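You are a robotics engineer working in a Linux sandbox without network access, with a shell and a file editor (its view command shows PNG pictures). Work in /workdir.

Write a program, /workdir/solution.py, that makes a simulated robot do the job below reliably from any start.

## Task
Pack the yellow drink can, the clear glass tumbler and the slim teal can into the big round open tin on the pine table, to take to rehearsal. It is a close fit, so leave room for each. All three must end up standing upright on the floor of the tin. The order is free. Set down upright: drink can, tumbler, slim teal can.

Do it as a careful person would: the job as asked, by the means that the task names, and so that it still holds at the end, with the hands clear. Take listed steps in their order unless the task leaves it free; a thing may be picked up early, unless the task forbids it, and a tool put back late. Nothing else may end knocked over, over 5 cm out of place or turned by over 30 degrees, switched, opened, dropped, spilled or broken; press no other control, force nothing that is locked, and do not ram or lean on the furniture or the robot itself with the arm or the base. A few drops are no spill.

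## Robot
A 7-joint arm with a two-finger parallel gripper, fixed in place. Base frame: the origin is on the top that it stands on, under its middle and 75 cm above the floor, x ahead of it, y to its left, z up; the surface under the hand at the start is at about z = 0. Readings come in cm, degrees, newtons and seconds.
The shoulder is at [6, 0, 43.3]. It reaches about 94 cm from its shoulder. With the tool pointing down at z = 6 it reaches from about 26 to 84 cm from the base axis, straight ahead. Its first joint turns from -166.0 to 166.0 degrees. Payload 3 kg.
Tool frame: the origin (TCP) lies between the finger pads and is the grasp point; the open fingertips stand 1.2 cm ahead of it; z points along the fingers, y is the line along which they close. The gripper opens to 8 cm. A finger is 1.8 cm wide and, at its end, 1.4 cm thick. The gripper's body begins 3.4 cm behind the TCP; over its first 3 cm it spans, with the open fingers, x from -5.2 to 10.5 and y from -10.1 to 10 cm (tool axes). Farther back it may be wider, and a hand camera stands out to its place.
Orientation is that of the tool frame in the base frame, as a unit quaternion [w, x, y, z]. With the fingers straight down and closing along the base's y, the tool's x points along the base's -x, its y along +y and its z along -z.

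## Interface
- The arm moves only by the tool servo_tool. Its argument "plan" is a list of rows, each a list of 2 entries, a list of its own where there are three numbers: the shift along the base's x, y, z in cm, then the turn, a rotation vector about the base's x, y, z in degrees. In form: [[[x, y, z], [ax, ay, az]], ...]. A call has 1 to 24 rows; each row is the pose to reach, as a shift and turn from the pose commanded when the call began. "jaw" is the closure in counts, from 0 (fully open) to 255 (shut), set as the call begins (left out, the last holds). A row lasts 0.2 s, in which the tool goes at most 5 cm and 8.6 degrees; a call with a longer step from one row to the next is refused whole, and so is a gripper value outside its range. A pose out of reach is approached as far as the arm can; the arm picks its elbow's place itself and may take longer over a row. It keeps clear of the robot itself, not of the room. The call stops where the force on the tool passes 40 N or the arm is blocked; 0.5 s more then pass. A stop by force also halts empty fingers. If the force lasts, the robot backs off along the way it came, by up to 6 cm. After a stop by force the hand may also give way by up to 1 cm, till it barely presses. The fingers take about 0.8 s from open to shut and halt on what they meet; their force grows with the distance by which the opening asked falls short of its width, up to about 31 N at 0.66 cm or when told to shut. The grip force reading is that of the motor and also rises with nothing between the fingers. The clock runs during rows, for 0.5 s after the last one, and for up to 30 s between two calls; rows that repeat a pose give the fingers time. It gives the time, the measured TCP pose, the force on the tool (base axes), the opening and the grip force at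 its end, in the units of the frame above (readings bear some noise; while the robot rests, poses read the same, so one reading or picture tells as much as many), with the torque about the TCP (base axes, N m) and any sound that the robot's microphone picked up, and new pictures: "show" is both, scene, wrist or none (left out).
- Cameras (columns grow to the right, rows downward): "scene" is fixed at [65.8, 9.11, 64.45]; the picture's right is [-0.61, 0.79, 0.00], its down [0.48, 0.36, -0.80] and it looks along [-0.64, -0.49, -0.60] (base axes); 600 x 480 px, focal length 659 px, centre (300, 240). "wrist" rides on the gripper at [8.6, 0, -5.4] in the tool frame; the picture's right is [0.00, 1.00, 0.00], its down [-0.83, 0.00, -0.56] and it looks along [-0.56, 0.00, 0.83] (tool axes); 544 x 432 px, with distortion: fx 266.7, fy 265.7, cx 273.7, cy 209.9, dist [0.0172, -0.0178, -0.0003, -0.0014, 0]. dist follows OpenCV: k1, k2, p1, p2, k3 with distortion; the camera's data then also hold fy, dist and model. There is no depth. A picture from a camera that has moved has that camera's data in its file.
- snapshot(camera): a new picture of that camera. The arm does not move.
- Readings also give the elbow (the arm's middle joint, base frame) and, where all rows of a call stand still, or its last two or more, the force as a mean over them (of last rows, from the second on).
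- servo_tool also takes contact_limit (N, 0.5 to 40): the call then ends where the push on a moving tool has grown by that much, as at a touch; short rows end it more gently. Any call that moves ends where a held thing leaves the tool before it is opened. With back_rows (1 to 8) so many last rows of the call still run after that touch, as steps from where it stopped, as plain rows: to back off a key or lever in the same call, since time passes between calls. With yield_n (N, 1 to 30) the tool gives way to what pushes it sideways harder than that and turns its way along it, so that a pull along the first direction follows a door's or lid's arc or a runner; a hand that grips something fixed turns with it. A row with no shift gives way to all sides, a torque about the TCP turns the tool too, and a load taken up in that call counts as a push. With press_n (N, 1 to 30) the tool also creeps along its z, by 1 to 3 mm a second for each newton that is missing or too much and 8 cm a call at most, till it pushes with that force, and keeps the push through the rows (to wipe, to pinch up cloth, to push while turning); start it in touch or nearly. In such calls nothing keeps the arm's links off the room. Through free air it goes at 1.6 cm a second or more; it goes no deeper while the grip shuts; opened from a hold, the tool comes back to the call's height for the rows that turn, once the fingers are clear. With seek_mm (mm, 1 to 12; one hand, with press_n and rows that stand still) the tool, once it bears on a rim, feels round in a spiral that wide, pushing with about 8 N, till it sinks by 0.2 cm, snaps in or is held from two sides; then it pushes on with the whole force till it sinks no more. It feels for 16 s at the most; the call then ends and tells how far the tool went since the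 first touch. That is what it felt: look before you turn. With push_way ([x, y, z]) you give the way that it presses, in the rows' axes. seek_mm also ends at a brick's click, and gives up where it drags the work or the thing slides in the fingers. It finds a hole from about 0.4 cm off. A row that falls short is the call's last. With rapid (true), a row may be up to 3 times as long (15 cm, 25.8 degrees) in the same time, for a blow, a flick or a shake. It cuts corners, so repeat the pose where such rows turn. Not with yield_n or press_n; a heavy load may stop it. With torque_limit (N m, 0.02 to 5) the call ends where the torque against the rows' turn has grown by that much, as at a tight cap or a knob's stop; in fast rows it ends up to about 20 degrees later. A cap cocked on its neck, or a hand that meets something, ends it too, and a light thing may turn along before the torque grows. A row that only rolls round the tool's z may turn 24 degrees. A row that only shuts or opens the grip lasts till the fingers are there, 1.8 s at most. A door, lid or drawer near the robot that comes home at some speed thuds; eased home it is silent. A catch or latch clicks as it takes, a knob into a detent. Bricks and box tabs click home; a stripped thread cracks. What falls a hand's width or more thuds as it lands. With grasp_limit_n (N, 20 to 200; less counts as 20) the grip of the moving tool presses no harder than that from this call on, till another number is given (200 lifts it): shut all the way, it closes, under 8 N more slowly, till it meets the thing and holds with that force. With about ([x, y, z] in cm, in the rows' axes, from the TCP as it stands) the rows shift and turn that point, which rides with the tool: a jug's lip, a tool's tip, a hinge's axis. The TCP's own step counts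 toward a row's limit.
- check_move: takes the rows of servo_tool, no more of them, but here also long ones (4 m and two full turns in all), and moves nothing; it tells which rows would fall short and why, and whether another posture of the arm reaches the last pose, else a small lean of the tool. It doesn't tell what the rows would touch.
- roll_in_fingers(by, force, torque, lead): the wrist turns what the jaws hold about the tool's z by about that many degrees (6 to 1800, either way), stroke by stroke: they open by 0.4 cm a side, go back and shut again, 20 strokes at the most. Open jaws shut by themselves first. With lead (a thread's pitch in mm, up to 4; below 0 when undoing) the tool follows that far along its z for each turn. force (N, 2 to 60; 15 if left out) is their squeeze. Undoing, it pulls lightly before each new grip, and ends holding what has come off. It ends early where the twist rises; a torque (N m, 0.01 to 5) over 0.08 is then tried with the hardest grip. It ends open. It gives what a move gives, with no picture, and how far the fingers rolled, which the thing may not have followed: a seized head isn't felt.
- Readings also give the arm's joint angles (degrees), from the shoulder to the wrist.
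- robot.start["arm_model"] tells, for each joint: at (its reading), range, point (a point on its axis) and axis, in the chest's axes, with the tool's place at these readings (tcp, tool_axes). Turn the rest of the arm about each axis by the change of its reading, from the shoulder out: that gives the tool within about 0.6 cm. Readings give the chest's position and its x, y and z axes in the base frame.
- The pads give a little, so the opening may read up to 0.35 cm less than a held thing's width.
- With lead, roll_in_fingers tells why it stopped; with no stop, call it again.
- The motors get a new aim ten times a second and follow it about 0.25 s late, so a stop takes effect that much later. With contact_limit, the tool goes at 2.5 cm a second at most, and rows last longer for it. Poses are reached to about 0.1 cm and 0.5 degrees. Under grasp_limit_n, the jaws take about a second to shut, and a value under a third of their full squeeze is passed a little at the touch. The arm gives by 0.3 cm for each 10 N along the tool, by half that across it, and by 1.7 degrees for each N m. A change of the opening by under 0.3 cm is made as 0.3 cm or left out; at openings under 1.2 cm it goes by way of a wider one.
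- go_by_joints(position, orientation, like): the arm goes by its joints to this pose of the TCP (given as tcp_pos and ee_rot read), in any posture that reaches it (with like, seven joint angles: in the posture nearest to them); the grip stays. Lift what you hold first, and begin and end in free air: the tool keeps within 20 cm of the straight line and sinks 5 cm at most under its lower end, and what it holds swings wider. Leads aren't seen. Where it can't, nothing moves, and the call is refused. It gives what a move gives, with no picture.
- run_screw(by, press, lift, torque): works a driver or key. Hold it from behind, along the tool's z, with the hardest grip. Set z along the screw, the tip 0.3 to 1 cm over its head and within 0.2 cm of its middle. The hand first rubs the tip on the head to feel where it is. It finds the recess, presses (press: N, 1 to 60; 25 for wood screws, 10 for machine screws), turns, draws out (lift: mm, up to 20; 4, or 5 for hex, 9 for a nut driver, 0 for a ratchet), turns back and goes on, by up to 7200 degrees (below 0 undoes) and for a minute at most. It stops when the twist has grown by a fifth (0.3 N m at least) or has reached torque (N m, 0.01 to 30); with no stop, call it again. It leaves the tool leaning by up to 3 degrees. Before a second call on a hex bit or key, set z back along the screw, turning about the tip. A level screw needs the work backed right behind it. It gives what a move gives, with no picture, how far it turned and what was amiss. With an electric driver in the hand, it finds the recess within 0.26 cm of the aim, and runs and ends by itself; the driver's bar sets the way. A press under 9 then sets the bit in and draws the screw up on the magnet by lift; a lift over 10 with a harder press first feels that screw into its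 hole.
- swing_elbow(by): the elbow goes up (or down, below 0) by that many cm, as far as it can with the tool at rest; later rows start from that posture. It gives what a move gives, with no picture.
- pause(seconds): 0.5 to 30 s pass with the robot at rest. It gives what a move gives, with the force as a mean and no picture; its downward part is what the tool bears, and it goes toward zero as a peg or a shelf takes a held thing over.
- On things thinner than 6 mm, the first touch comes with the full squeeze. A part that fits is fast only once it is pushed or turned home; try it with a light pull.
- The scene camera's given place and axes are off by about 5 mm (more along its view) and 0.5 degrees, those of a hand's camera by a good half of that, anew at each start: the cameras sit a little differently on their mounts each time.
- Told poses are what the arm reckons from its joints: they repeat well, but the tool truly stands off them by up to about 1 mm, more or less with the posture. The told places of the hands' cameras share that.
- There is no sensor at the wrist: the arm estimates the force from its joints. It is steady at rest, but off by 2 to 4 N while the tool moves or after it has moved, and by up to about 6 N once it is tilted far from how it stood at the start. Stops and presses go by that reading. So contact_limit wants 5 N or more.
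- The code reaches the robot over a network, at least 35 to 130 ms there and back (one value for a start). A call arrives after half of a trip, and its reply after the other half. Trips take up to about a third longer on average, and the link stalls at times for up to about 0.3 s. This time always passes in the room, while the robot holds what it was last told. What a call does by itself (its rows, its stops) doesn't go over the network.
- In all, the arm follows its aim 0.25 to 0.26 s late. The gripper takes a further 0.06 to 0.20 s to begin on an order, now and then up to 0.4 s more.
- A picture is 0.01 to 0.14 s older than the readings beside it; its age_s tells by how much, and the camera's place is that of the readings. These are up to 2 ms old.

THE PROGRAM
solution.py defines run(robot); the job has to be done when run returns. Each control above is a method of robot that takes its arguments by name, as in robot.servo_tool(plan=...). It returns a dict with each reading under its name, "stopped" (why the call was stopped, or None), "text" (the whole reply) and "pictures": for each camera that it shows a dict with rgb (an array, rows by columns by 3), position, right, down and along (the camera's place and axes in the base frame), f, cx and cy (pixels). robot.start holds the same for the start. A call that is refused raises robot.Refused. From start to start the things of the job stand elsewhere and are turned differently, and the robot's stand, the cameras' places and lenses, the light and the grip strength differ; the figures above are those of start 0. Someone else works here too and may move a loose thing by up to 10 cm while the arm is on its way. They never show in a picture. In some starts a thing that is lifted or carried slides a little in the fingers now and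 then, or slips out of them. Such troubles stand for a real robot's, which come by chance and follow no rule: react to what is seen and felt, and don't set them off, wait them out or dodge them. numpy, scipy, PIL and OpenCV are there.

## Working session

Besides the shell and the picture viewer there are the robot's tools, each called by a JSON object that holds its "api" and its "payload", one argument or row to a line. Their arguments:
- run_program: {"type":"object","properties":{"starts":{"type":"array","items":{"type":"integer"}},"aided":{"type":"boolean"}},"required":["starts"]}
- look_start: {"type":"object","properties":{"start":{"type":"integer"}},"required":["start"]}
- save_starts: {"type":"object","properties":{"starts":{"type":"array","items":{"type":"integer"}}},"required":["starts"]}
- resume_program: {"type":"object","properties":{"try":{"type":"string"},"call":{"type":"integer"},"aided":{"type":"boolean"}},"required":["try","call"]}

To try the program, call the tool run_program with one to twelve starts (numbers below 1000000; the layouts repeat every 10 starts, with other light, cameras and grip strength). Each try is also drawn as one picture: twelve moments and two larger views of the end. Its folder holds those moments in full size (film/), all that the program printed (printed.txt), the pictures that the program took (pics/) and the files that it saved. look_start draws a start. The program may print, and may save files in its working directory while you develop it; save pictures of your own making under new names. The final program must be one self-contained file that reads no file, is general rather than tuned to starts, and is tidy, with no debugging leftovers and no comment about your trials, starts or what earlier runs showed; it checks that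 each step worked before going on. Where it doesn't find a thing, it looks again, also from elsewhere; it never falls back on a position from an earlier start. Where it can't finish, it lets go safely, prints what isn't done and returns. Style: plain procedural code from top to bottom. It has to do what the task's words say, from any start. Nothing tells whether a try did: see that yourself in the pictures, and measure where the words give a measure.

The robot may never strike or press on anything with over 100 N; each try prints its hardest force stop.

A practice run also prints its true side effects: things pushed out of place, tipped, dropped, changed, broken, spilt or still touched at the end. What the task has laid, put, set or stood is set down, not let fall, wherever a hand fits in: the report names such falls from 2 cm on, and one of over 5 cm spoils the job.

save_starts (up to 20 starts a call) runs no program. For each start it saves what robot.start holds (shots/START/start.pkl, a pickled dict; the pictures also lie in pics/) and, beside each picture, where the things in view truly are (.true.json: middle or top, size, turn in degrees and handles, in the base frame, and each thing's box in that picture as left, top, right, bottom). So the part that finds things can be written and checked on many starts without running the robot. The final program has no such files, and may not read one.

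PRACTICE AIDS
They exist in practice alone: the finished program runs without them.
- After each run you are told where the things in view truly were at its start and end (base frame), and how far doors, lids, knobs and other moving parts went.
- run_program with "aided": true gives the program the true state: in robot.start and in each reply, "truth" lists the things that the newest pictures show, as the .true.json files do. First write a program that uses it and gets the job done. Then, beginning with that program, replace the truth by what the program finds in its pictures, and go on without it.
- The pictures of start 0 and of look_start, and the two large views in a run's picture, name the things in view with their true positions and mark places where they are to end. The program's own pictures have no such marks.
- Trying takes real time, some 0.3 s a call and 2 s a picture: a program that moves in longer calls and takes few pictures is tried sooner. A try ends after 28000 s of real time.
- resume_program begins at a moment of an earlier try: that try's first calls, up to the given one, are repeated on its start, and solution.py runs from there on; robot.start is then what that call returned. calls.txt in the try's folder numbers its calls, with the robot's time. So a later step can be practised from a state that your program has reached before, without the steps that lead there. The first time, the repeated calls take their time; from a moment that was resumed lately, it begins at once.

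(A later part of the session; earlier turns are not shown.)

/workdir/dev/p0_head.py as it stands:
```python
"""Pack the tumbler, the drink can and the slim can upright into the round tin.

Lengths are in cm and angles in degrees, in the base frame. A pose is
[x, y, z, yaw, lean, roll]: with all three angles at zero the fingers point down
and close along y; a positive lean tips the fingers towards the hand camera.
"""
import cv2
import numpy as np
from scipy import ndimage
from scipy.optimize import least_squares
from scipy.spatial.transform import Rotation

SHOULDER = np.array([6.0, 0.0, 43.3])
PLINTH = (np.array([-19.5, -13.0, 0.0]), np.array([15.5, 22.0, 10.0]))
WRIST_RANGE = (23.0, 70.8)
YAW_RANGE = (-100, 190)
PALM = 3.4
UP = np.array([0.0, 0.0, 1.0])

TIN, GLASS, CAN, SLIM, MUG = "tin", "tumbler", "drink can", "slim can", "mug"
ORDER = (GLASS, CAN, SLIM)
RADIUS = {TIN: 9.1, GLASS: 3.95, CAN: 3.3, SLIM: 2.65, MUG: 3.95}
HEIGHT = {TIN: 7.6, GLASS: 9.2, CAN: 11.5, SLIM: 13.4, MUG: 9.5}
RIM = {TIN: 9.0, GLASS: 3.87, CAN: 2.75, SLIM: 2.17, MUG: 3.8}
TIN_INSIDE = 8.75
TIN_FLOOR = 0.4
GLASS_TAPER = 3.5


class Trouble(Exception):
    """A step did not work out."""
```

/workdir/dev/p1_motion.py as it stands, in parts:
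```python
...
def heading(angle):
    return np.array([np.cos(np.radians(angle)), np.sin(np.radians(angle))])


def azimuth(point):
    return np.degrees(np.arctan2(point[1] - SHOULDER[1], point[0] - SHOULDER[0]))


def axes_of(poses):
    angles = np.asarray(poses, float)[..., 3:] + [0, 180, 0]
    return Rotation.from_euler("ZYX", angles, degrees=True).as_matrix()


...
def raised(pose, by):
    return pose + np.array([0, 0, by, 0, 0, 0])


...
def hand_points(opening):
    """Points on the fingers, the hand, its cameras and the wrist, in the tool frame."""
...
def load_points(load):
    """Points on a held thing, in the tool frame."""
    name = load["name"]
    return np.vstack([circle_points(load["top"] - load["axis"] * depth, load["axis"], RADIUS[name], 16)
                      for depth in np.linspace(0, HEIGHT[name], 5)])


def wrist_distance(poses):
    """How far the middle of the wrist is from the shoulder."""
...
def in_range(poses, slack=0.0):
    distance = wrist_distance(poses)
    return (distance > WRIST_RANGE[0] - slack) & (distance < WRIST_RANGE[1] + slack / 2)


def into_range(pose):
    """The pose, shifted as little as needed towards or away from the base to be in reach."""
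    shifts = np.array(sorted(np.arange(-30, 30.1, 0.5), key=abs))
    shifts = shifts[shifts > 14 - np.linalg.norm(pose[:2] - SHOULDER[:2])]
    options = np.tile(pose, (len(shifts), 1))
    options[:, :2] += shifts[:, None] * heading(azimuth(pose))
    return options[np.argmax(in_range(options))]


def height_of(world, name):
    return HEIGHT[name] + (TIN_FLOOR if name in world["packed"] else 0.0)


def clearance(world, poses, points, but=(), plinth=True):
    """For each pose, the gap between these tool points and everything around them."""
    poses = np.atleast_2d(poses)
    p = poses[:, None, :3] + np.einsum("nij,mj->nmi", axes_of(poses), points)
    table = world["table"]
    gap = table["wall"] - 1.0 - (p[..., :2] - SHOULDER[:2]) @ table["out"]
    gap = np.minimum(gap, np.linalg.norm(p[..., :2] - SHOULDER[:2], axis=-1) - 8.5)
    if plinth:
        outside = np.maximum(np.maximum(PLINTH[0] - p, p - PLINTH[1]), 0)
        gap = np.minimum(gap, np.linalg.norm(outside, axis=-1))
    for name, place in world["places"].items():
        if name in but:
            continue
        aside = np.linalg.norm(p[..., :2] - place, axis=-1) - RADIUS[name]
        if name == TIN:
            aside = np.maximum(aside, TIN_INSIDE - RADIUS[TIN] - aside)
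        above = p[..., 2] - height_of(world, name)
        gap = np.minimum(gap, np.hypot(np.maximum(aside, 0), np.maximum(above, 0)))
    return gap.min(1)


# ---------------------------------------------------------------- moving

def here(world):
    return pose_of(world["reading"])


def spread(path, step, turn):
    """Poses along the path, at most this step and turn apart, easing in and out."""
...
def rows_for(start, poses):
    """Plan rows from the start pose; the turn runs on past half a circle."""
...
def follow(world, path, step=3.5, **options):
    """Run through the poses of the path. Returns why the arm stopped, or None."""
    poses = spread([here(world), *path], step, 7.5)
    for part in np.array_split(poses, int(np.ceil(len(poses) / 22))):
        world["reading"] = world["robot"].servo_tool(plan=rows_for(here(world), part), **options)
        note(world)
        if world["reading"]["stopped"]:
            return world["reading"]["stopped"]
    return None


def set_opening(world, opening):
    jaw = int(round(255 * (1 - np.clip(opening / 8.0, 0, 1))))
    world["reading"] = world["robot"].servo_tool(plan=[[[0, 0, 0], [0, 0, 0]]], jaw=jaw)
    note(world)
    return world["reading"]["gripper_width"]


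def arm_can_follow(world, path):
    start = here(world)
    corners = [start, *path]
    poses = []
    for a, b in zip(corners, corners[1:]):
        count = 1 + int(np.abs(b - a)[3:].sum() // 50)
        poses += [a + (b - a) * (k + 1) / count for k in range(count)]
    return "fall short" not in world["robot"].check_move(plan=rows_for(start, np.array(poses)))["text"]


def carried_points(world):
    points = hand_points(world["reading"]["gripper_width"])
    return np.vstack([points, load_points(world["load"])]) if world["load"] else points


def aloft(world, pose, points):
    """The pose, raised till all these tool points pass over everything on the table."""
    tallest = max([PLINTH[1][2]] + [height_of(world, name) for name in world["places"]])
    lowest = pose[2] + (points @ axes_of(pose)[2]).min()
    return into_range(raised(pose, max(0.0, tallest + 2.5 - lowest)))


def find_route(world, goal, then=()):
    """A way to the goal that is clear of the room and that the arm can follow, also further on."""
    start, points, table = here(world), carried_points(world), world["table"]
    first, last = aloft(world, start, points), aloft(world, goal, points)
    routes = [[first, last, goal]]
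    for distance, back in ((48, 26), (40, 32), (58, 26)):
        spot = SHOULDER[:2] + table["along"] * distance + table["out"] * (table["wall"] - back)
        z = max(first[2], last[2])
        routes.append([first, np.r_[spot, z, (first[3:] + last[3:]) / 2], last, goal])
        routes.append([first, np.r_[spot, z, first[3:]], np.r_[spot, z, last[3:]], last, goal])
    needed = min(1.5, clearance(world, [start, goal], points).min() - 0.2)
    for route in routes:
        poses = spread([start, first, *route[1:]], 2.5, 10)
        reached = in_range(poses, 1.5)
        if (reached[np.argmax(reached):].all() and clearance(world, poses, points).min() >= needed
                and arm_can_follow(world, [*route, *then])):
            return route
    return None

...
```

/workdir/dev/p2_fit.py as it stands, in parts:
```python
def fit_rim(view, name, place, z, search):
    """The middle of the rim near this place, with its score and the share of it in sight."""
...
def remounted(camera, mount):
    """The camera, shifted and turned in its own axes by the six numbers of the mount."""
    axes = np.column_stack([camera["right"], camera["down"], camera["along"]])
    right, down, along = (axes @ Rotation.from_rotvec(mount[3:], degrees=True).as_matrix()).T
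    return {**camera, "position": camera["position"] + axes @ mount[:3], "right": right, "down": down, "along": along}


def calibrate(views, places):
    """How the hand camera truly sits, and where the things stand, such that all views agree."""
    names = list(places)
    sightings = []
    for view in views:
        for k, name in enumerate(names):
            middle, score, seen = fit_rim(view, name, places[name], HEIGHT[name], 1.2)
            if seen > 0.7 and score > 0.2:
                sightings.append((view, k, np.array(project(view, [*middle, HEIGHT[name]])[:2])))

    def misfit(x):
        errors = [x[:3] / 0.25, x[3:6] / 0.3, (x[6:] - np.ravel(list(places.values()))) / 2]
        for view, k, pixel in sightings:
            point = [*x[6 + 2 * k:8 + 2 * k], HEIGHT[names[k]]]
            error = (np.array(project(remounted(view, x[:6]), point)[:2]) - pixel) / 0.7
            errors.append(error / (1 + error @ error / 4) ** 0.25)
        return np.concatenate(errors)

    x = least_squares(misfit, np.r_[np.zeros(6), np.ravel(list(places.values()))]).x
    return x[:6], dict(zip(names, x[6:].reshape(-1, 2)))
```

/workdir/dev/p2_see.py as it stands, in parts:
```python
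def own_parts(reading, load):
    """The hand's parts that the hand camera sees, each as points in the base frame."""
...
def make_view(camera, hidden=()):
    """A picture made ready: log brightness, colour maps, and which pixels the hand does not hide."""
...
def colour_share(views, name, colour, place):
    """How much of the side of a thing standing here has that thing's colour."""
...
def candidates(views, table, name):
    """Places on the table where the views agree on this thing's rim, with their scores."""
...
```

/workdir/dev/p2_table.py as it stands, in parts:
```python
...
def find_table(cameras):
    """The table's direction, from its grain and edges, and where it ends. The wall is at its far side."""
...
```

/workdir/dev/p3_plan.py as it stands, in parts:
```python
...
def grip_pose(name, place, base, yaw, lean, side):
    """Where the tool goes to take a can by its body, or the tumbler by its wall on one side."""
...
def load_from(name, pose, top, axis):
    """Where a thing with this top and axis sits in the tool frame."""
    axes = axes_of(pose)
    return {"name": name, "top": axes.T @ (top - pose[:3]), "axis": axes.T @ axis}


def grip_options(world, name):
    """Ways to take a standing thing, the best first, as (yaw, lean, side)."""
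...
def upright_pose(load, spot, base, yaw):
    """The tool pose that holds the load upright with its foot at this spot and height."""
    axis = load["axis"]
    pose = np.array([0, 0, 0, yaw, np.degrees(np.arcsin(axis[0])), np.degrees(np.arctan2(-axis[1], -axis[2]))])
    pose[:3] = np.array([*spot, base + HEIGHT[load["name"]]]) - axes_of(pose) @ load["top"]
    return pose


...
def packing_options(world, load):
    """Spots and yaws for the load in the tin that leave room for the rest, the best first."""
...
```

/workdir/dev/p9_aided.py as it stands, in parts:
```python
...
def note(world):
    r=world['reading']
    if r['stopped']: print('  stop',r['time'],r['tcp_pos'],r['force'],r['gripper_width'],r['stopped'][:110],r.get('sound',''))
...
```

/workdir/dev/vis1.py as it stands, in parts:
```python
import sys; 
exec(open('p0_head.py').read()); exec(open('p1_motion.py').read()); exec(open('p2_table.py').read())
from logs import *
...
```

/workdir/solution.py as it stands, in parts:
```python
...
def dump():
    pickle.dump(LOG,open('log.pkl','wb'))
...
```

View /tmp/a.png

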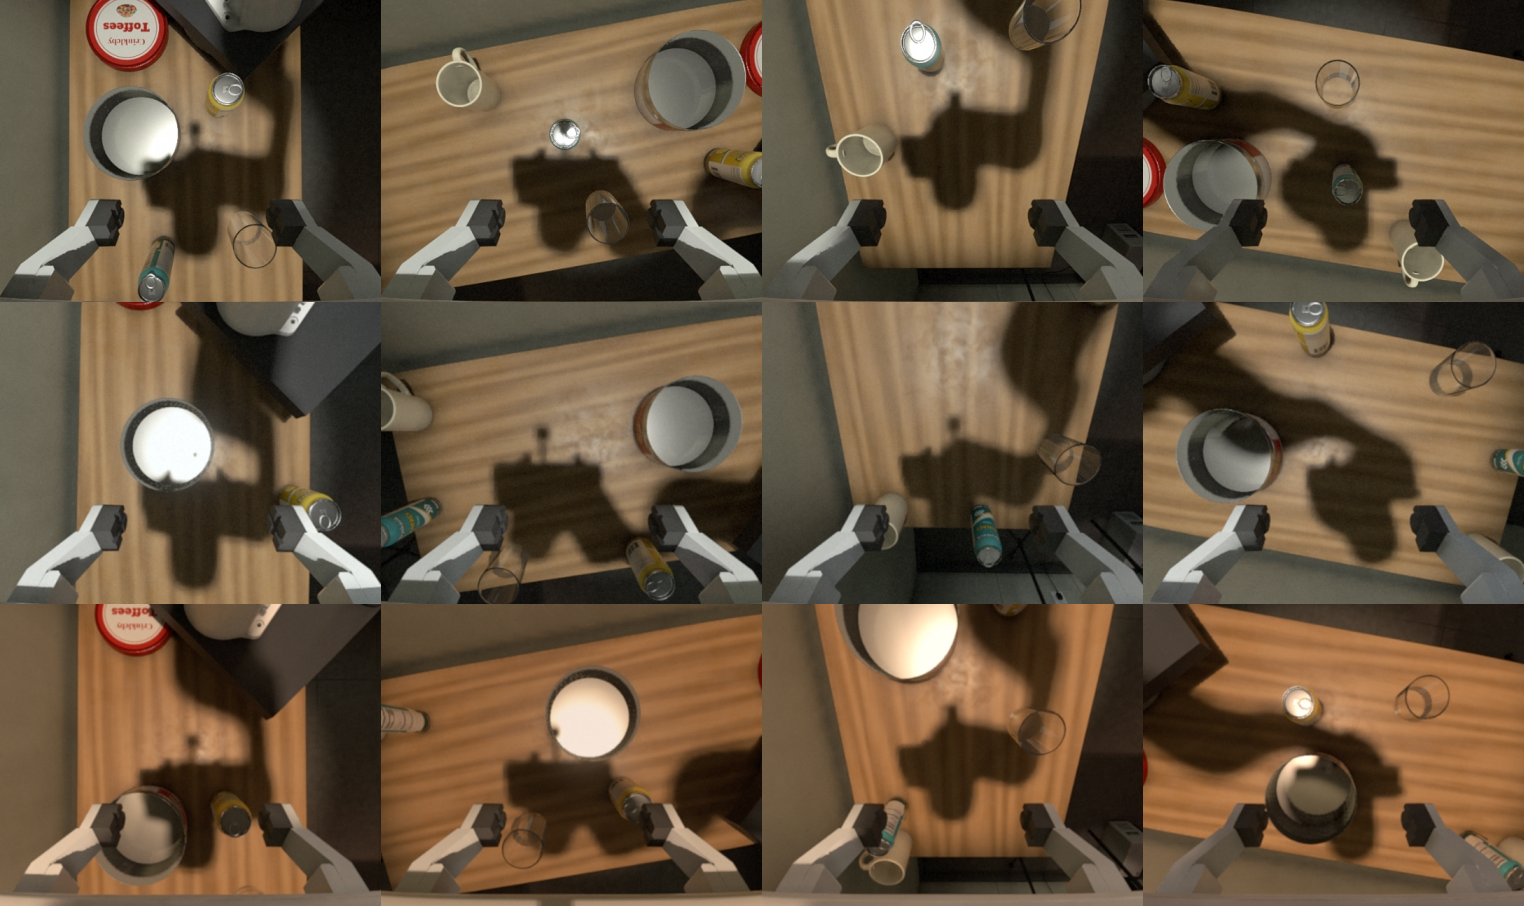

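```bash
cd /workdir/dev && cp p1_motion.py old_p1_motion.py && cp p3_plan.py old_p3_plan.py && python3 - <<'E'
s=open('p0_head.py').read()
s=s.replace('GLASS_TAPER = 3.5\n','''GLASS_TAPER = 3.5
OPENING = {GLASS: 4.0, CAN: 8.0, SLIM: 8.0}
RELEASE = {GLASS: 2.4, CAN: 8.0, SLIM: 7.0}
WIDTH = {GLASS: (0.15, 1.0), CAN: (6.1, 7.0), SLIM: (4.8, 5.7)}

# Where to look from: along the table, in from the wall, height, yaw from the table's direction, lean.
STATIONS = (((32, 28, 34, 0, 35), (50, 26, 34, 80, 30), (62, 26, 32, 0, 15), (48, 26, 34, -80, 30)),
            ((66, 34, 28, 40, 20), (62, 20, 30, -50, 25), (40, 36, 30, -30, 40), (30, 22, 30, 40, 40),
             (44, 27, 44, 0, 25)))
''')
open('p0_head.py','w').write(s)
s=open('p1_motion.py').read()
a=s.index('def into_range'); b=s.index('def height_of')
s=s[:a]+'''def into_range(pose):
    """The pose, shifted as little as needed towards or away from the base to be in reach."""
    if in_range(pose):
        return pose
    shifts = np.array(sorted(np.arange(-30, 30.1, 0.5), key=abs))
    shifts = shifts[shifts > 14 - np.linalg.norm(pose[:2] - SHOULDER[:2])]
    options = np.tile(pose, (len(shifts), 1))
    options[:, :2] += shifts[:, None] * heading(azimuth(pose))
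    return options[np.argmax(in_range(options))]


def table_spot(table, distance, back):
    """The point this far along the table and this far in from the wall."""
    return SHOULDER[:2] + table["along"] * distance + table["out"] * (table["wall"] - back)


def wall_gap(table, points):
    return table["wall"] - (points[..., :2] - SHOULDER[:2]) @ table["out"]


def in_base(poses, points):
    """For each pose, these tool points in the base frame."""
    poses = np.atleast_2d(poses)
    return poses[:, None, :3] + points @ axes_of(poses).transpose(0, 2, 1)


'''+s[b:]
a=s.index('def clearance'); b=s.index('# ---------------------------------------------------------------- moving')
s=s[:a]+'''def surroundings(world, points, but=()):
    """For the plinth and each thing on the table: how far beside it the points are, and its height."""
    xy = points[..., :2]
    found = [(np.linalg.norm(np.maximum(np.maximum(PLINTH[0] - xy, xy - PLINTH[1]), 0), axis=-1), PLINTH_HEIGHT)]
    for name, place in world["places"].items():
        if name not in but:
            aside = np.linalg.norm(xy - place, axis=-1) - RADIUS[name]
            if name == TIN:
                aside = np.maximum(aside, TIN_INSIDE - RADIUS[TIN] - aside)
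            found.append((np.maximum(aside, 0), height_of(world, name)))
    return found


def clearance(world, poses, points, but=()):
    """For each pose, the gap between these tool points and everything around them."""
    points = in_base(poses, points)
    gap = np.minimum(wall_gap(world["table"], points) - 1.0,
                     np.linalg.norm(points[..., :2] - SHOULDER[:2], axis=-1) - 8.5)
    for aside, height in surroundings(world, points, but):
        gap = np.minimum(gap, np.hypot(aside, np.maximum(points[..., 2] - height, 0)))
    return gap.min(1)


def arm_at(model, joints):
    """Points on the joints' axes, these axes, and the tool's place and axes, at these joint angles."""
    turns = Rotation.from_rotvec(np.array(model["axis"]) * (joints - model["at"])[:, None], degrees=True)
    turn, shift, points, pivots = np.eye(3), SHOULDER - model["point"][0], [], []
    for point, axis, own in zip(np.array(model["point"]), model["axis"], turns.as_matrix()):
        points.append(turn @ point + shift)
        pivots.append(turn @ axis)
        shift = shift + turn @ (point - own @ point)
        turn = turn @ own
    return np.array(points), np.array(pivots), turn @ model["tcp"] + shift, turn @ np.transpose(model["tool_axes"])


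def elbow_swing(points):
    """How far the elbow is beside the upright plane through shoulder and wrist."""
    return abs((points[3] - SHOULDER)[:2] @ heading(azimuth(points[4]) + 90))


def rehearse(world, poses):
    """Whether the arm, moving its joints as little as it can, stays in a good posture along these poses."""
    model, joints = world["model"], np.array(world["reading"]["joint angles"], float)
    low, high = np.transpose(model["range"])

    def margins():
        points, pivots = arm_at(model, joints)[:2]
        arm = np.array([points[2], points[3], points[4] - 38 * pivots[4], points[4], points[6]])
        return np.r_[joints - low - 1, high - 1 - joints, 16 - elbow_swing(points),
                     wall_gap(world["table"], arm) - [14, 14, 14, 7, 7]]

    least = np.minimum(margins() - 1.5, 0)
    for pose, axes in zip(poses, axes_of(poses)):
        before = joints.copy()
        for _ in range(2):
            points, pivots, tcp, tool = arm_at(model, joints)
            jacobian = np.vstack([np.cross(pivots, tcp - points).T / 100, pivots.T])
            error = np.r_[(pose[:3] - tcp) / 100, Rotation.from_matrix(axes @ tool.T).as_rotvec()]
            joints += np.degrees(jacobian.T @ np.linalg.solve(jacobian @ jacobian.T + 1e-5 * np.eye(6), error))
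        if np.abs(joints - before).max() > 25 or np.linalg.norm(error[:3]) > 0.01 or (margins() < least).any():
            return False
    return True


'''+s[b:]
s=s.replace('        note(world)\n','').replace('    note(world)\n','')
a=s.index('def arm_can_follow')
s=s[:a]+'''def arm_can_follow(world, path):
    start = here(world)
    poses = spread([start, *path], 2.5, 7.5)
    if not rehearse(world, poses):
        return False
    poses = poses[np.unique(np.linspace(0, len(poses) - 1, 24).round().astype(int))]
    try:
        return "fall short" not in world["robot"].check_move(plan=rows_for(start, poses))["text"]
    except world["robot"].Refused:
        return False


def carried_points(world):
    points = hand_points(world["reading"]["gripper_width"])
    return np.vstack([points, load_points(world["load"])]) if world["load"] else points


def aloft(world, poses, points):
    """The poses, raised till the tool points pass over all near them. A load is kept as low as that allows."""
    points = in_base(poses, points)
    rise = (4.0 if world["load"] else 16.5) - points[..., 2].min(1)
    for aside, height in surroundings(world, points):
        rise = np.maximum(rise, np.where(aside < 4.0, height + 2.5 - points[..., 2], 0).max(1))
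    z = poses[:, 2] + np.maximum(rise, 0)
    steps = np.arange(len(poses))
    z = (z - 2.0 * np.maximum(np.abs(steps - steps[:, None]) - 1, 0)).max(1)
    return [into_range(raised(pose, level - pose[2])) for pose, level in zip(poses, z)]


def upwards(pose, by):
    """Poses straight up from this one, as far as the arm's reach lets them be."""
    return [into_range(raised(pose, z)) for z in np.linspace(0, by, 2 + int(by / 2))[1:]]


def find_route(world, goal, then=()):
    """A way to a pose above the goal that is clear of the room, and from which the arm can go down and on."""
    start, points, table = here(world), carried_points(world), world["table"]
    away = start.copy()
    away[:2] += 10 * table["along"] - 8 * table["out"]
    ways = [[start, goal], [start, away, goal]]
    for distance, back in ((48, 26), (40, 32), (58, 26), (50, 36)):
        via = np.r_[table_spot(table, distance, back), (start[2] + goal[2]) / 2]
        ways.append([start, np.r_[via, (start[3:] + goal[3:]) / 2], goal])
        ways.append([start, np.r_[via, start[3:]], np.r_[via, goal[3:]], goal])
    needed = min(1.5, clearance(world, [start, goal], points).min() - 0.3)
    for way in ways:
        route = aloft(world, np.vstack([start, spread(way, 2.5, 10)]), points)
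        route = upwards(start, route[0][2] - start[2]) + route[1:]
        descent = [*upwards(goal, route[-1][2] - goal[2])[::-1], goal]
        if (clearance(world, route + descent, points).min() >= needed
                and arm_can_follow(world, [*route, *descent, *then])):
            return route, descent
    return None


def move(world, path, step, **options):
    """Follow the path to its end."""
    stopped = follow(world, path, step, **options)
    if stopped:
        raise Trouble(stopped)


def straighten_arm(world):
    """Bring the elbow back over the line from shoulder to wrist where it has drifted off."""
    points = arm_at(world["model"], np.array(world["reading"]["joint angles"]))[0]
    if elbow_swing(points) > 5:
        world["reading"] = world["robot"].swing_elbow(by=20)


'''
s=s.replace("""def here(world):""","""def here(world):""")
open('p1_motion.py','w').write(s)
s=open('p0_head.py').read()
s=s.replace("PLINTH = (np.array([-19.5, -13.0, 0.0]), np.array([15.5, 22.0, 10.0]))","PLINTH = np.array([[-19.5, -13.0], [15.5, 22.0]])\nPLINTH_HEIGHT = 10.0")
open('p0_head.py','w').write(s)
E
cat > p4_job.py <<'E'
# ---------------------------------------------------------------- finding the things

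def look(world, show="wrist"):
    """The hand camera's view, once the arm is at rest."""
    reading = world["reading"] = world["robot"].servo_tool(plan=[[[0, 0, 0], [0, 0, 0]]], show=show)
    return make_view(reading["pictures"]["wrist"], own_parts(reading, world["load"]))


def is_in_tin(places, name):
    return TIN in places and np.linalg.norm(places[name] - places[TIN]) < TIN_INSIDE - RADIUS[name] + 1.0


def identify(views, table):
    """Where the tin and the other things stand, by their rims and colours."""
    places = {}

    def has_room(name, place):
        apart = {other: np.linalg.norm(place - places[other]) - RADIUS[name] - RADIUS[other] for other in places}
        return all(gap > -1.0 or (other == TIN and is_in_tin({**places, name: place}, name))
                   for other, gap in apart.items())

    score, place = max(candidates(views, table, TIN) + [(0, None)], key=lambda option: option[0])
    if score > 0.33:
        places[TIN] = place
    for name in (CAN, SLIM):
        options = [(score, colour_share(views, name, name, place), place)
                   for score, place in candidates(views, table, name) if score > 0.2 and has_room(name, place)]
        options = [(score + min(share, 0.2), place) for score, share, place in options if share > 0.04]
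        if options:
            places[name] = max(options, key=lambda option: option[0])[1]
    for score, place in candidates(views, table, GLASS):
        if score > 0.28 and has_room(GLASS, place):
            creamy = colour_share(views, GLASS, MUG, place) > 0.35 and not is_in_tin({**places, GLASS: place}, GLASS)
            places.setdefault(MUG if creamy else GLASS, place)
    return places


def survey(world):
    """Look the table over, from more sides while something is missing, and note where everything is."""
    set_opening(world, 8)
    views = []
    for stations in STATIONS:
        for distance, back, z, yaw, lean in stations:
            table = world["table"]
            yaw += azimuth(SHOULDER[:2] + table["along"])
            found = find_route(world, np.array([*table_spot(table, distance, back), z, yaw, lean, 0]))
            if found:
                move(world, found[0] + found[1], 4.0)
                straighten_arm(world)
                views.append(look(world, "both"))
        if not views:
            continue
        scene = make_view(world["reading"]["pictures"]["scene"])
        world["table"] = find_table([scene, *views]) or world["table"]
        places = identify([scene, *views], world["table"])
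        if all(name in places for name in (TIN, *ORDER)):
            break
    if not views or not places:
        raise Trouble("nothing can be seen on the table")
    world["packed"] = [name for name in world["packed"] if name in places and is_in_tin(places, name)]
    world["places"] = places
    world["mount"], world["places"] = calibrate(views, places, {name: height_of(world, name) for name in places})
    world["stale"] = False


def find_again(world, view, name, search):
    """Where the thing stands in this view, within this distance of where it was; None if it isn't there."""
    place, score, seen = fit_rim(remounted(view, world["mount"]), name, world["places"][name],
                                 height_of(world, name), search)
    return place if score > 0.3 and seen > 0.4 else None


# ---------------------------------------------------------------- the steps

def holds(world, name):
    return WIDTH[name][0] < world["reading"]["gripper_width"] < WIDTH[name][1]


def pick_up(world, name):
    """Go above the thing, make sure of its place, and close the fingers on it."""
    set_opening(world, OPENING[name])
    place, base = world["places"][name], height_of(world, name) - HEIGHT[name]
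    for option in grip_options(world, name)[:25]:
        grip = grip_pose(name, place, base, *option)
        found = find_route(world, raised(grip, 6), [grip, *upwards(grip, 12)])
        if found:
            break
    else:
        raise Trouble(f"no way to take the {name}")
    move(world, found[0] + found[1], 4.0)
    place = find_again(world, look(world), name, 1.2)
    if place is None:
        raise Trouble(f"the {name} is no longer where it was")
    place = (place + world["places"][name]) / 2 if np.linalg.norm(place - world["places"][name]) < 0.5 else place
    grip = grip_pose(name, place, base, *option)
    move(world, [raised(grip, 5), grip], 1.5, contact_limit=8)
    set_opening(world, 0)
    if not holds(world, name):
        raise Trouble(f"the fingers missed the {name}")
    world["load"] = load_from(name, here(world), np.array([*place, base + HEIGHT[name]]), UP)
    del world["places"][name]
    world["packed"] = [other for other in world["packed"] if other != name]


def carry(world, options, base):
    """Carry the load to above the first of these spots that it can be stood on. Returns the spot and the pose."""
    for spot, yaw in options[:25]:
        pose = upright_pose(world["load"], spot, base, yaw)
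        found = find_route(world, pose)
        if found:
            move(world, found[0], 2.0)
            return spot, pose
    raise Trouble(f"no way to set the {world['load']['name']} down")


def set_down(world, pose):
    """Lower the load till it stands, let go of it and draw the hand up."""
    name = world["load"]["name"]
    move(world, [np.r_[pose[:2], here(world)[2], pose[3:]]], 1.0)
    follow(world, [raised(pose, 2.0)], 2.0, contact_limit=8)
    for _ in range(6):
        before = here(world)[2]
        stopped = follow(world, [np.r_[pose[:2], max(before - 3.0, pose[2] - 0.9), pose[3:]]], 0.25, contact_limit=5)
        if not holds(world, name) or (stopped and before - here(world)[2] < 0.15):
            break
    if not holds(world, name):
        raise Trouble(f"the {name} slipped out")
    if not stopped or "blocked" in stopped or here(world)[2] - pose[2] > 2.6:
        raise Trouble(f"the {name} does not come to stand")
    set_opening(world, RELEASE[name])
    world["load"] = None
    move(world, upwards(here(world), 14), 2.5)


def pack(world, name):
    """Take the thing and stand it in the tin."""
    pick_up(world, name)
    for _ in range(3):
        spot, pose = carry(world, packing_options(world, world["load"]), TIN_FLOOR)
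        view = look(world)
        middle = find_again(world, view, TIN, 1.2)
        if middle is not None:
            break
        middle = find_again(world, view, TIN, 12)
        if middle is None:
            raise Trouble("the tin is no longer where it was")
        shift = middle - world["places"][TIN]
        for other in (TIN, *world["packed"]):
            world["places"][other] = world["places"][other] + shift
    else:
        raise Trouble("the tin does not stay put")
    shift = (middle - world["places"][TIN]) / 2
    pose[:2] += shift
    set_down(world, pose)
    world["places"][name] = spot + shift
    world["packed"].append(name)
    view = look(world)
    for other in (TIN, *world["packed"]):
        place = find_again(world, view, other, 1.2)
        if place is not None:
            world["places"][other] = (place + world["places"][other]) / 2
        elif other == name:
            raise Trouble(f"the {name} is not seen where it was set down")
    straighten_arm(world)


def free_hand(world):
    """After a mishap: stand a thing that is still held on the table, and draw the open hand up."""
    load = world["load"]
    if load and holds(world, load["name"]):
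        raise Trouble("still holding")
    world["load"] = None
    set_opening(world, RELEASE[load["name"]] if load else max(world["reading"]["gripper_width"] + 1.5, 2.4))
    follow(world, upwards(here(world), max(26 - here(world)[2], 1)), 2.0)


def run(robot):
    world = {"robot": robot, "reading": robot.start, "model": robot.start["arm_model"], "places": {},
             "packed": [], "load": None, "stale": True}
    world["table"] = find_table(robot.start["pictures"].values())
    for _ in range(12):
        try:
            if world["stale"]:
                survey(world)
            todo = [name for name in ORDER if name not in world["packed"]]
            if not todo:
                return
            for name in todo:
                if name not in world["places"] or TIN not in world["places"]:
                    print("Not found:", name)
                    return
                pack(world, name)
            world["stale"] = True
        except Trouble as trouble:
            print(f"Trying again: {trouble}")
            world["stale"] = True
            free_hand(world)
E
python3 - <<'E'
import re
s=open('/workdir/dev/p2_fit.py').read()
s=s.replace("def calibrate(views, places):","def calibrate(views, places, heights):").replace("places[name], HEIGHT[name], 1.2)","places[name], heights[name], 1.2)").replace("[*middle, HEIGHT[name]]","[*middle, heights[name]]").replace("HEIGHT[names[k]]]","heights[names[k]]]")
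open('/workdir/dev/p2_fit.py','w').write(s)
E
cat > spy.py <<'E'


# ---- development only
import pickle, builtins, time
LOG = []
def say(*a):
    builtins.print(*a, file=open('notes.txt', 'a'))
def print(*a):
    say(*a); builtins.print(str(a[0] if len(a) == 1 else a)[:110])
W = {}
class Spy:
    def __init__(s, r): s.r = r; s.start = r.start; s.Refused = r.Refused; s.n = 0
    def __getattr__(s, k):
        f = getattr(s.r, k)
        def g(**kw):
            o = f(**kw); s.n += 1
            if k != 'check_move':
                import inspect
                tag = '/'.join(x.function for x in inspect.stack(0)[1:6][::-1] if x.function not in ('run', 'real_run', 'follow', 'move', 'g', '<module>', 'wrapped'))
                w = W.get('w', {})
                LOG.append((tag, dict(o, call=s.n, load=w.get('load'), places=dict(w.get('places', {})), packed=list(w.get('packed', [])), mount=w.get('mount'), table=w.get('table'))))
                if o['stopped'] or o.get('sound') or k != 'servo_tool':
                    say('   ', s.n, k, tag, o['time'], o['tcp_pos'], o['force'], o['gripper_width'], (o['stopped'] or '')[:90], o.get('sound', ''), o['joint angles'] if k != 'servo_tool' else '')
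            return o
        return g
def traced(fn):
    def wrapped(world, *a):
        W['w'] = world
        t = time.process_time()
        try:
            r = fn(world, *a)
        finally:
            say(fn.__name__, [x for x in a if isinstance(x, str)], 'call', world['robot'].n, 't', world['reading']['time'], 'cpu %.1f' % (time.process_time() - t), here(world).round(1).tolist(), 'w', world['reading']['gripper_width'], np.round(world['reading']['joint angles']).tolist())
        if fn.__name__ == 'survey': say('   places', {k: v.round(1).tolist() for k, v in world['places'].items()}, world['packed'], world['mount'].round(2), {k: np.round(v, 1).tolist() for k, v in world.get('lying', {}).items()})
        return r
    return wrapped
for _n in ('survey', 'pick_up', 'carry', 'set_down', 'free_hand'):
    globals()[_n] = traced(globals()[_n])
real_run = run
def run(robot):
    LOG.append(('start', dict(robot.start)))
    try: real_run(Spy(robot))
    finally: pickle.dump(LOG, open('log.pkl', 'wb'))
E
cat > build.sh <<'E'
cd /workdir/dev; cat p0_head.py p1_motion.py p2_table.py p2_see.py p2_fit.py p3_plan.py p4_job.py $1 > ../solution.py; python3 -c "import ast;ast.parse(open('../solution.py').read())"; wc -l ../solution.py
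E
sh build.sh spy.py
cat > fake.py <<'E'
"""kinematic stand-in for planner tests"""
import pickle,sys,time
for f in ('p0_head','p1_motion','p2_table','p2_see','p2_fit','p3_plan','p4_job'): exec(compile(open(f'/workdir/dev/{f}.py').read(),f,'exec'))
import util
np.set_printoptions(suppress=True,linewidth=200)
class Fake:
    class Refused(Exception): pass
    def __init__(s,start):
        s.start=start; s.q=np.array(start['joint angles'],float); s.m=start['arm_model']; s.w=8.; s.hold=None; s.floor=None
    def read(s,stopped=None):
        _,_,t,R=arm_at(s.m,s.q); x,y,z,w=Rotation.from_matrix(R).as_quat()
        return {'tcp_pos':t,'ee_rot':[w,x,y,z],'joint angles':s.q.copy(),'gripper_width':s.w,'stopped':stopped,'text':'','time':0}
    def check_move(s,plan): return {'text':''}
    def swing_elbow(s,by):
        for _ in range(60):
            P,A,t,R=arm_at(s.m,s.q); J=np.vstack([np.cross(A,t-P).T/100,A.T]); n=np.linalg.svd(J)[2][-1]
            b=max((1,-1,0),key=lambda k:arm_at(s.m,s.q+k*n)[0][3][2]); s.q+=b*n
        return s.read()
    def servo_tool(s,plan,jaw=None,**k):
        if jaw is not None: s.w=max(8*(1-jaw/255),s.hold or 0)
        _,_,t0,R0=arm_at(s.m,s.q)
        for sh,ro in plan:
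            p=t0+sh; A=Rotation.from_rotvec(ro,degrees=True).as_matrix()@R0
            for _ in range(3):
                P,V,t,R=arm_at(s.m,s.q); J=np.vstack([np.cross(V,t-P).T/100,V.T])
                e=np.r_[(p-t)/100,Rotation.from_matrix(A@R.T).as_rotvec()]
                s.q+=np.degrees(J.T@np.linalg.solve(J@J.T+1e-5*np.eye(6),e))
        return s.read()
NM={'tin of toffees':TIN,'tumbler':GLASS,'drink can':CAN,'slim can':SLIM,'mug':MUG}
def world_for(i):
    s,t=util.load(i); r=Fake(s)
    w={'robot':r,'reading':s,'model':s['arm_model'],'places':{},'packed':[],'load':None,'lying':{},'table':find_table(s['pictures'].values())}
    return w,{NM[k]:np.array(v['centre'][:2]) for k,v in t.items() if k in NM}
def tour(w,stations):
    miss=[]
    for k,(distance,back,z,yaw,lean) in enumerate(stations):
        table=w['table']; yaw+=azimuth(SHOULDER[:2]+table['along'])
        f=find_route(w,np.array([*table_spot(table,distance,back),z,yaw,lean,0]))
        if f: move(w,f[0]+f[1],4.); straighten_arm(w)
        else: miss.append(k)
    return miss
E
cat > f1.py <<'E'
exec(open('fake.py').read())
for i in range(60):
    t=time.time(); w,P=world_for(i)
    m=tour(w,STATIONS[0]+STATIONS[1]+STATIONS[0])
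    if m or i<3: print(i,m,'%.1f'%(time.time()-t),w['reading']['joint angles'].round())
E
python3 f1.py
```

```text
893 ../solution.py
0 [] 0.2 [-74.   8.   4. 122.  25.  70.  42.]
1 [] 0.2 [ 34.   4.  -7. 128.  30.  66.  47.]
2 [] 0.2 [ 37.   7. -15. 124.  28.  70.  42.]Traceback (most recent call last):
  File "/workdir/dev/f1.py", line 5, in <module>
    if m or i<3: print(i,m,'%.1f'%(time.time()-t),w['reading']['joint angles'].round())
                                                  ^^^^^^^^^^^^^^^^^^^^^^^^^^^^^^^^^^
AttributeError: 'list' object has no attribute 'round'. Did you mean: 'count'?
```

```bash
cd /workdir/dev && wc -l p*.py; cat > f2.py <<'E'
exec(open('fake.py').read())
for i in range(60):
    w,P=world_for(i)
    m=tour(w,STATIONS[0]+STATIONS[1]+STATIONS[0])
    if m:
        print(i,m,np.round(w['reading']['joint angles']),here(w).round(),clearance(w,here(w),carried_points(w)),{k:np.round(v,1) for k,v in w['table'].items()})
E
python3 f2.py
```

```text
   42 p0_head.py
  288 p1_motion.py
   41 p2_fit.py
  104 p2_see.py
   65 p2_table.py
  113 p3_plan.py
  197 p4_job.py
   82 p9_aided.py
  932 total
11 [0, 1, 2, 3, 4, 5, 6, 7, 8, 9, 10, 11, 12] [-51. -55.  52. 172.  48.  60. -44.] [33. -5. 31.  0.  0. -0.] [1.50488876] {'out': array([ 0.7, -0.7]), 'along': array([0.7, 0.7]), 'wall': np.float64(34.9), 'front': np.float64(-18.6), 'near': np.float64(6.5), 'far': np.float64(99.1)}
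58 [0, 1, 2, 3, 4, 5, 6, 7, 8, 9, 10, 11, 12] [-52. -54.  49. 172.  45.  60. -45.] [33. -6. 31.  0.  0. -0.] [-0.15824362] {'out': array([ 0.7, -0.7]), 'along': array([0.7, 0.7]), 'wall': np.float64(33.7), 'front': np.float64(-20.5), 'near': np.float64(13.5), 'far': np.float64(105.1)}
```

```bash
cd /workdir/dev && cat > f3.py <<'E'
exec(open('fake.py').read())
src=open('p1_motion.py').read()
a=src.index('def rehearse'); b=src.index('# ----',a)
exec(src[a:b].replace("            return False","            print('fail',pose.round(),joints.round(),np.abs(joints - before).max().round(),np.nonzero(margins()<least)[0],margins()[14:].round(1),least[14:].round(1)); return False"))
for i in (11,58):
    w,P=world_for(i)
    print(wrist_distance(here(w)), here(w))
    tour(w,STATIONS[0][:1])
    r=w['robot'].swing_elbow(20); print(r['joint angles'].round())
E
python3 f3.py
```

```text
20.479168188985998 [33.22 -4.82 30.62  0.    0.   -0.  ]
[-24. -41.  19. 175.  17.  46. -22.]
20.775942792335208 [33.04 -6.15 31.16  0.    0.   -0.  ]
[-25. -42.  16. 175.  15.  47. -23.]
```

```bash
cd /workdir/dev && python3 - <<'E'
s=open('p1_motion.py').read()
s=s.replace("""    return [into_range(raised(pose, level - pose[2])) for pose, level in zip(poses, z)]
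""","""    lifted = [raised(pose, level - pose[2]) for pose, level in zip(poses, z)]
    first = np.argmax(in_range(poses, 0.5))
    return lifted[:first] + [into_range(pose) for pose in lifted[first:]]
""")
s=s.replace("np.linspace(0, by, 2 + int(by / 2))[1:]]","np.linspace(0, by, 1 + int(np.ceil(by / 2)))[1:]]")
open('p1_motion.py','w').write(s)
E
python3 f2.py; python3 f3.py; sh build.sh spy.py
```

```text
11 [0, 1, 2, 3, 6, 7, 8, 9, 10, 11] [-153.   -5.  179.  126.   28.   67.   45.] [ 46.  28.  34. -34.  30.  -0.] [5.11067251] {'out': array([ 0.7, -0.7]), 'along': array([0.7, 0.7]), 'wall': np.float64(34.9), 'front': np.float64(-18.6), 'near': np.float64(6.5), 'far': np.float64(99.1)}
58 [0, 1, 2, 3, 6, 7, 8, 9, 10, 11] [-154.   -4.  181.  127.   29.   67.   46.] [ 46.  28.  34. -36.  30.  -0.] [5.11067251] {'out': array([ 0.7, -0.7]), 'along': array([0.7, 0.7]), 'wall': np.float64(33.7), 'front': np.float64(-20.5), 'near': np.float64(13.5), 'far': np.float64(105.1)}
20.479168188985998 [33.22 -4.82 30.62  0.    0.   -0.  ]
fail [34.  0. 31.  0.  0.  0.] [-44. -58.  55. 171.  51.  63. -36.] 4.0 [14] [-8.1 47.6 45.1 43.2 16.7  8. ] [-7.8  0.   0.   0.   0.   0. ]
[-24. -41.  19. 175.  17.  46. -22.]
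20.775942792335208 [33.04 -6.15 31.16  0.    0.   -0.  ]
fail [34. -1. 31.  0.  0.  0.] [-46. -57.  53. 171.  49.  63. -38.] 4.0 [14] [-7.5 46.3 43.6 41.6 15.2  6.5] [-7.1  0.   0.   0.   0.   0. ]
[-25. -42.  16. 175.  15.  47. -23.]
895 ../solution.py
```

```bash
cd /workdir/dev && python3 - <<'E'
s=open('p1_motion.py').read()
a=s.index('def straighten_arm')
s=s[:a]+'''def straighten_arm(world):
    """In free air: bring the elbow back over the line from shoulder to wrist where it has drifted off."""
    reading, pose = world["reading"], here(world)
    joints = reading["joint angles"]
    if abs(joints[2]) > 20:
        like = [azimuth(pose), 0, 0, joints[3], 0, 50 + pose[4], azimuth(pose) - pose[3]]
        try:
            world["reading"] = world["robot"].go_by_joints(position=list(reading["tcp_pos"]),
                                                           orientation=list(reading["ee_rot"]),
                                                           like=[float(angle) for angle in like])
        except world["robot"].Refused:
            world["reading"] = world["robot"].swing_elbow(by=10)


'''
s=s.replace("""    least = np.minimum(margins() - 1.5, 0)
""","""    least = np.minimum(margins() - np.r_[np.full(14, 0.5), 6, np.full(5, 1.0)], 0)
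""")
open('p1_motion.py','w').write(s)
s=open('p4_job.py').read()
s=s.replace("""                straighten_arm(world)
                views""","""                if not views:
                    straighten_arm(world)
                views""").replace("""set down")
    straighten_arm(world)
""","""set down")
""")
open('p4_job.py','w').write(s)
s=open('fake.py').read()
s=s.replace("    def servo_tool","""    def go_by_joints(s,position,orientation,like):
        _,_,p,A=arm_at(s.m,s.q); q0=s.q.copy(); s.q=np.array(like,float)
        for _ in range(60):
            P,V,t,R=arm_at(s.m,s.q); J=np.vstack([np.cross(V,t-P).T/100,V.T])
            e=np.r_[(p-t)/100,Rotation.from_matrix(A@R.T).as_rotvec()]
            s.q+=.5*np.degrees(J.T@np.linalg.solve(J@J.T+1e-4*np.eye(6),e))
        s.dev=max(np.linalg.norm(arm_at(s.m,q0+(s.q-q0)*u)[2]-p) for u in np.linspace(0,1,11)); print('  gbj',q0.round(),s.q.round(),round(s.dev,1))
        return s.read()
    def servo_tool""").replace("if f: move(w,f[0]+f[1],4.); straighten_arm(w)\n        else: miss.append(k)","if f: move(w,f[0]+f[1],4.)\n        else: miss.append(k)\n        if f and len(miss)==k: straighten_arm(w)")
open('fake.py','w').write(s)
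E
python3 f2.py; sh build.sh spy.py
```

```text
  gbj [ 65.  -9. -34. 140. -12.  83.  -7.] [ 29.  -8.   3. 140.  -8.  82. -11.] 0.3
  gbj [ 58. -10. -20. 142.  -7.  83.  -3.] [ 36.  -9.   1. 142.  -4.  82.  -6.] 0.1
  gbj [-14.  -9. -46. 139. -15.  83.  -7.] [-65.  -7.   3. 139. -10.  82. -13.] 0.6
  gbj [-44. -42.  77. 140.  24.  89. -38.] [ 35.  -9.   2. 141.  -5.  82.  -7.] 6.7
  gbj [ 71. -11. -32. 141.  -8.  83.  -0.] [ 37.  -9.   1. 142.  -4.  82.  -5.] 0.3
  gbj [ 63. -10. -24. 142.  -6.  83.  -1.] [ 38.  -9.   1. 142.  -3.  82.  -5.] 0.1
  gbj [ 60. -10. -20. 142.  -6.  83.  -2.] [ 38.  -9.   1. 142.  -4.  82.  -5.] 0.1
  gbj [-14.  -9. -47. 139. -15.  83.  -8.] [-65.  -7.   3. 139. -10.  82. -13.] 0.6
  gbj [-97.  -8.  35. 139.  -7.  81. -16.] [-65.  -6.   3. 139. -10.  82. -13.] 0.2
  gbj [ 67. -11. -28. 142.  -7.  83.  -1.] [ 37.  -9.   1. 142.  -4.  82.  -5.] 0.2
  gbj [-14.  -9. -46. 138. -15.  83.  -8.] [-64.  -7.   3. 139. -10.  82. -13.] 0.6
  gbj [-15. -10. -47. 139. -15.  83.  -7.] [-65.  -7.   3. 139.  -9.  82. -12.] 0.6
  gbj [ -4. -11. -57. 138. -17.  84.  -6.] [-65.  -6.   3. 139. -10.  81. -13.] 1.1
  gbj [ 64.  -9. -31. 140. -11.  83.  -6.] [ 30.  -8.   2. 140.  -7.  82. -10.] 0.3
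  gbj [-15. -10. -45. 139. -14.  83.  -7.] [-64.  -7.   3. 139.  -9.  82. -12.] 0.6
  gbj [-117.  -11.   54.  139.   -4.   81.  -20.] [-65.  -6.   3. 139. -10.  82. -13.] 0.8
  gbj [ 57.  -8. -26. 140. -11.  82.  -8.] [ 28.  -8.   3. 140.  -8.  82. -11.] 0.2
  gbj [-43. -42.  76. 140.  24.  89. -37.] [ 35.  -9.   1. 142.  -4.  82.  -6.] 6.5
  gbj [-15. -10. -48. 139. -15.  83.  -7.] [-66.  -7.   3. 139.  -9.  81. -13.] 0.7
902 ../solution.py
```

{"api": "run_program", "payload": {
  "starts": [11,13,9,7],
  "aided": true
}}

```text
start 11: the program ran to its end; ended at 165 s after 97 calls; force stops 0; side effects: none; picture: runs/010_start11/film.png
truly, at the start (base frame, cm): drink can middle [53.7, 38.2, 5.8], turned -130.0 degrees; cookie tin top [43.1, 22.2, 0.4], turned 143.0 degrees; tumbler middle [41.2, 49.3, 4.6], turned 47.0 degrees; slim can middle [76.2, 43.7, 6.7], turned 47.0 degrees; lid middle [19.8, -12.7, 0.9], turned -45.0 degrees; tin of toffees middle [43.1, 22.2, 3.8], turned 143.0 degrees
truly, at the end (base frame, cm): drink can middle [38.9, 23.7, 6.2], turned 152.0 degrees; cookie tin top [43.1, 22.2, 0.4], turned 143.0 degrees; tumbler middle [45.7, 19.3, 5.0], turned 12.0 degrees; slim can middle [45.4, 27.0, 7.1], turned -91.0 degrees; tin of toffees middle [43.1, 22.2, 3.8], turned 143.0 degrees
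Trying again: the tumbler is no longer where it was

start 13: the program ran to its end; ended at 137 s after 77 calls; force stops 0; side effects: none; picture: runs/010_start13/film.png
truly, at the start (base frame, cm): drink can middle [22.1, 8.1, 5.8], turned 30.0 degrees; cookie tin top [56.1, 11.0, 0.4], turned 25.0 degrees; tumbler middle [31.3, 20.4, 4.6], turned 45.0 degrees; slim can middle [39.5, 27.6, 6.7], turned 47.0 degrees; tin of toffees middle [56.1, 11.0, 3.8], turned 25.0 degrees
truly, at the end (base frame, cm): drink can middle [52.2, 9.3, 6.2], turned 170.0 degrees; tumbler middle [60.0, 10.4, 5.0], turned -74.0 degrees; slim can middle [54.6, 15.8, 7.1], turned 85.0 degrees; tin of toffees middle [56.1, 11.0, 3.8], turned 25.0 degrees

start 9: the program ran to its end; ended at 130 s after 76 calls; force stops 0; side effects: none; picture: runs/010_start9/film.png
truly, at the start (base frame, cm): drink can middle [5.4, -16.5, 5.8], turned -27.0 degrees; cookie tin top [11.9, -39.2, 0.4], turned -25.0 degrees; tumbler middle [31.7, -31.9, 4.6], turned 140.0 degrees; slim can middle [41.3, -41.0, 6.7], turned -130.0 degrees
truly, at the end (base frame, cm): drink can middle [15.5, -36.1, 6.2], turned 98.0 degrees; tumbler middle [8.2, -40.0, 5.0], turned 107.0 degrees; slim can middle [15.2, -43.0, 7.1], turned -159.0 degrees; tin of toffees middle [11.9, -39.2, 3.8], turned -25.0 degrees; mug middle [34.9, -75.7, 4.8], turned -135.0 degrees

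start 7: the program ran to its end; ended at 162 s after 99 calls; force stops 0; side effects: none; picture: runs/010_start7/film.png
truly, at the start (base frame, cm): drink can middle [21.3, 32.5, 5.8], turned -140.0 degrees; cookie tin top [45.9, 27.9, 0.4], turned 113.0 degrees; tumbler middle [40.4, 50.1, 4.6], turned 126.0 degrees; slim can middle [64.2, 43.0, 6.7], turned -45.0 degrees; tin of toffees middle [45.9, 27.9, 3.8], turned 113.0 degrees
truly, at the end (base frame, cm): drink can middle [41.3, 29.3, 6.2], turned 120.0 degrees; cookie tin top [45.9, 27.9, 0.4], turned 113.0 degrees; tumbler middle [49.7, 28.9, 5.0], turned 105.0 degrees; slim can middle [44.6, 23.0, 7.1], turned -20.0 degrees; tin of toffees middle [45.9, 27.9, 3.8], turned 113.0 degrees
Trying again: stopped in row 5: the held thing left the tool; the commanded pose is now the measured one
```

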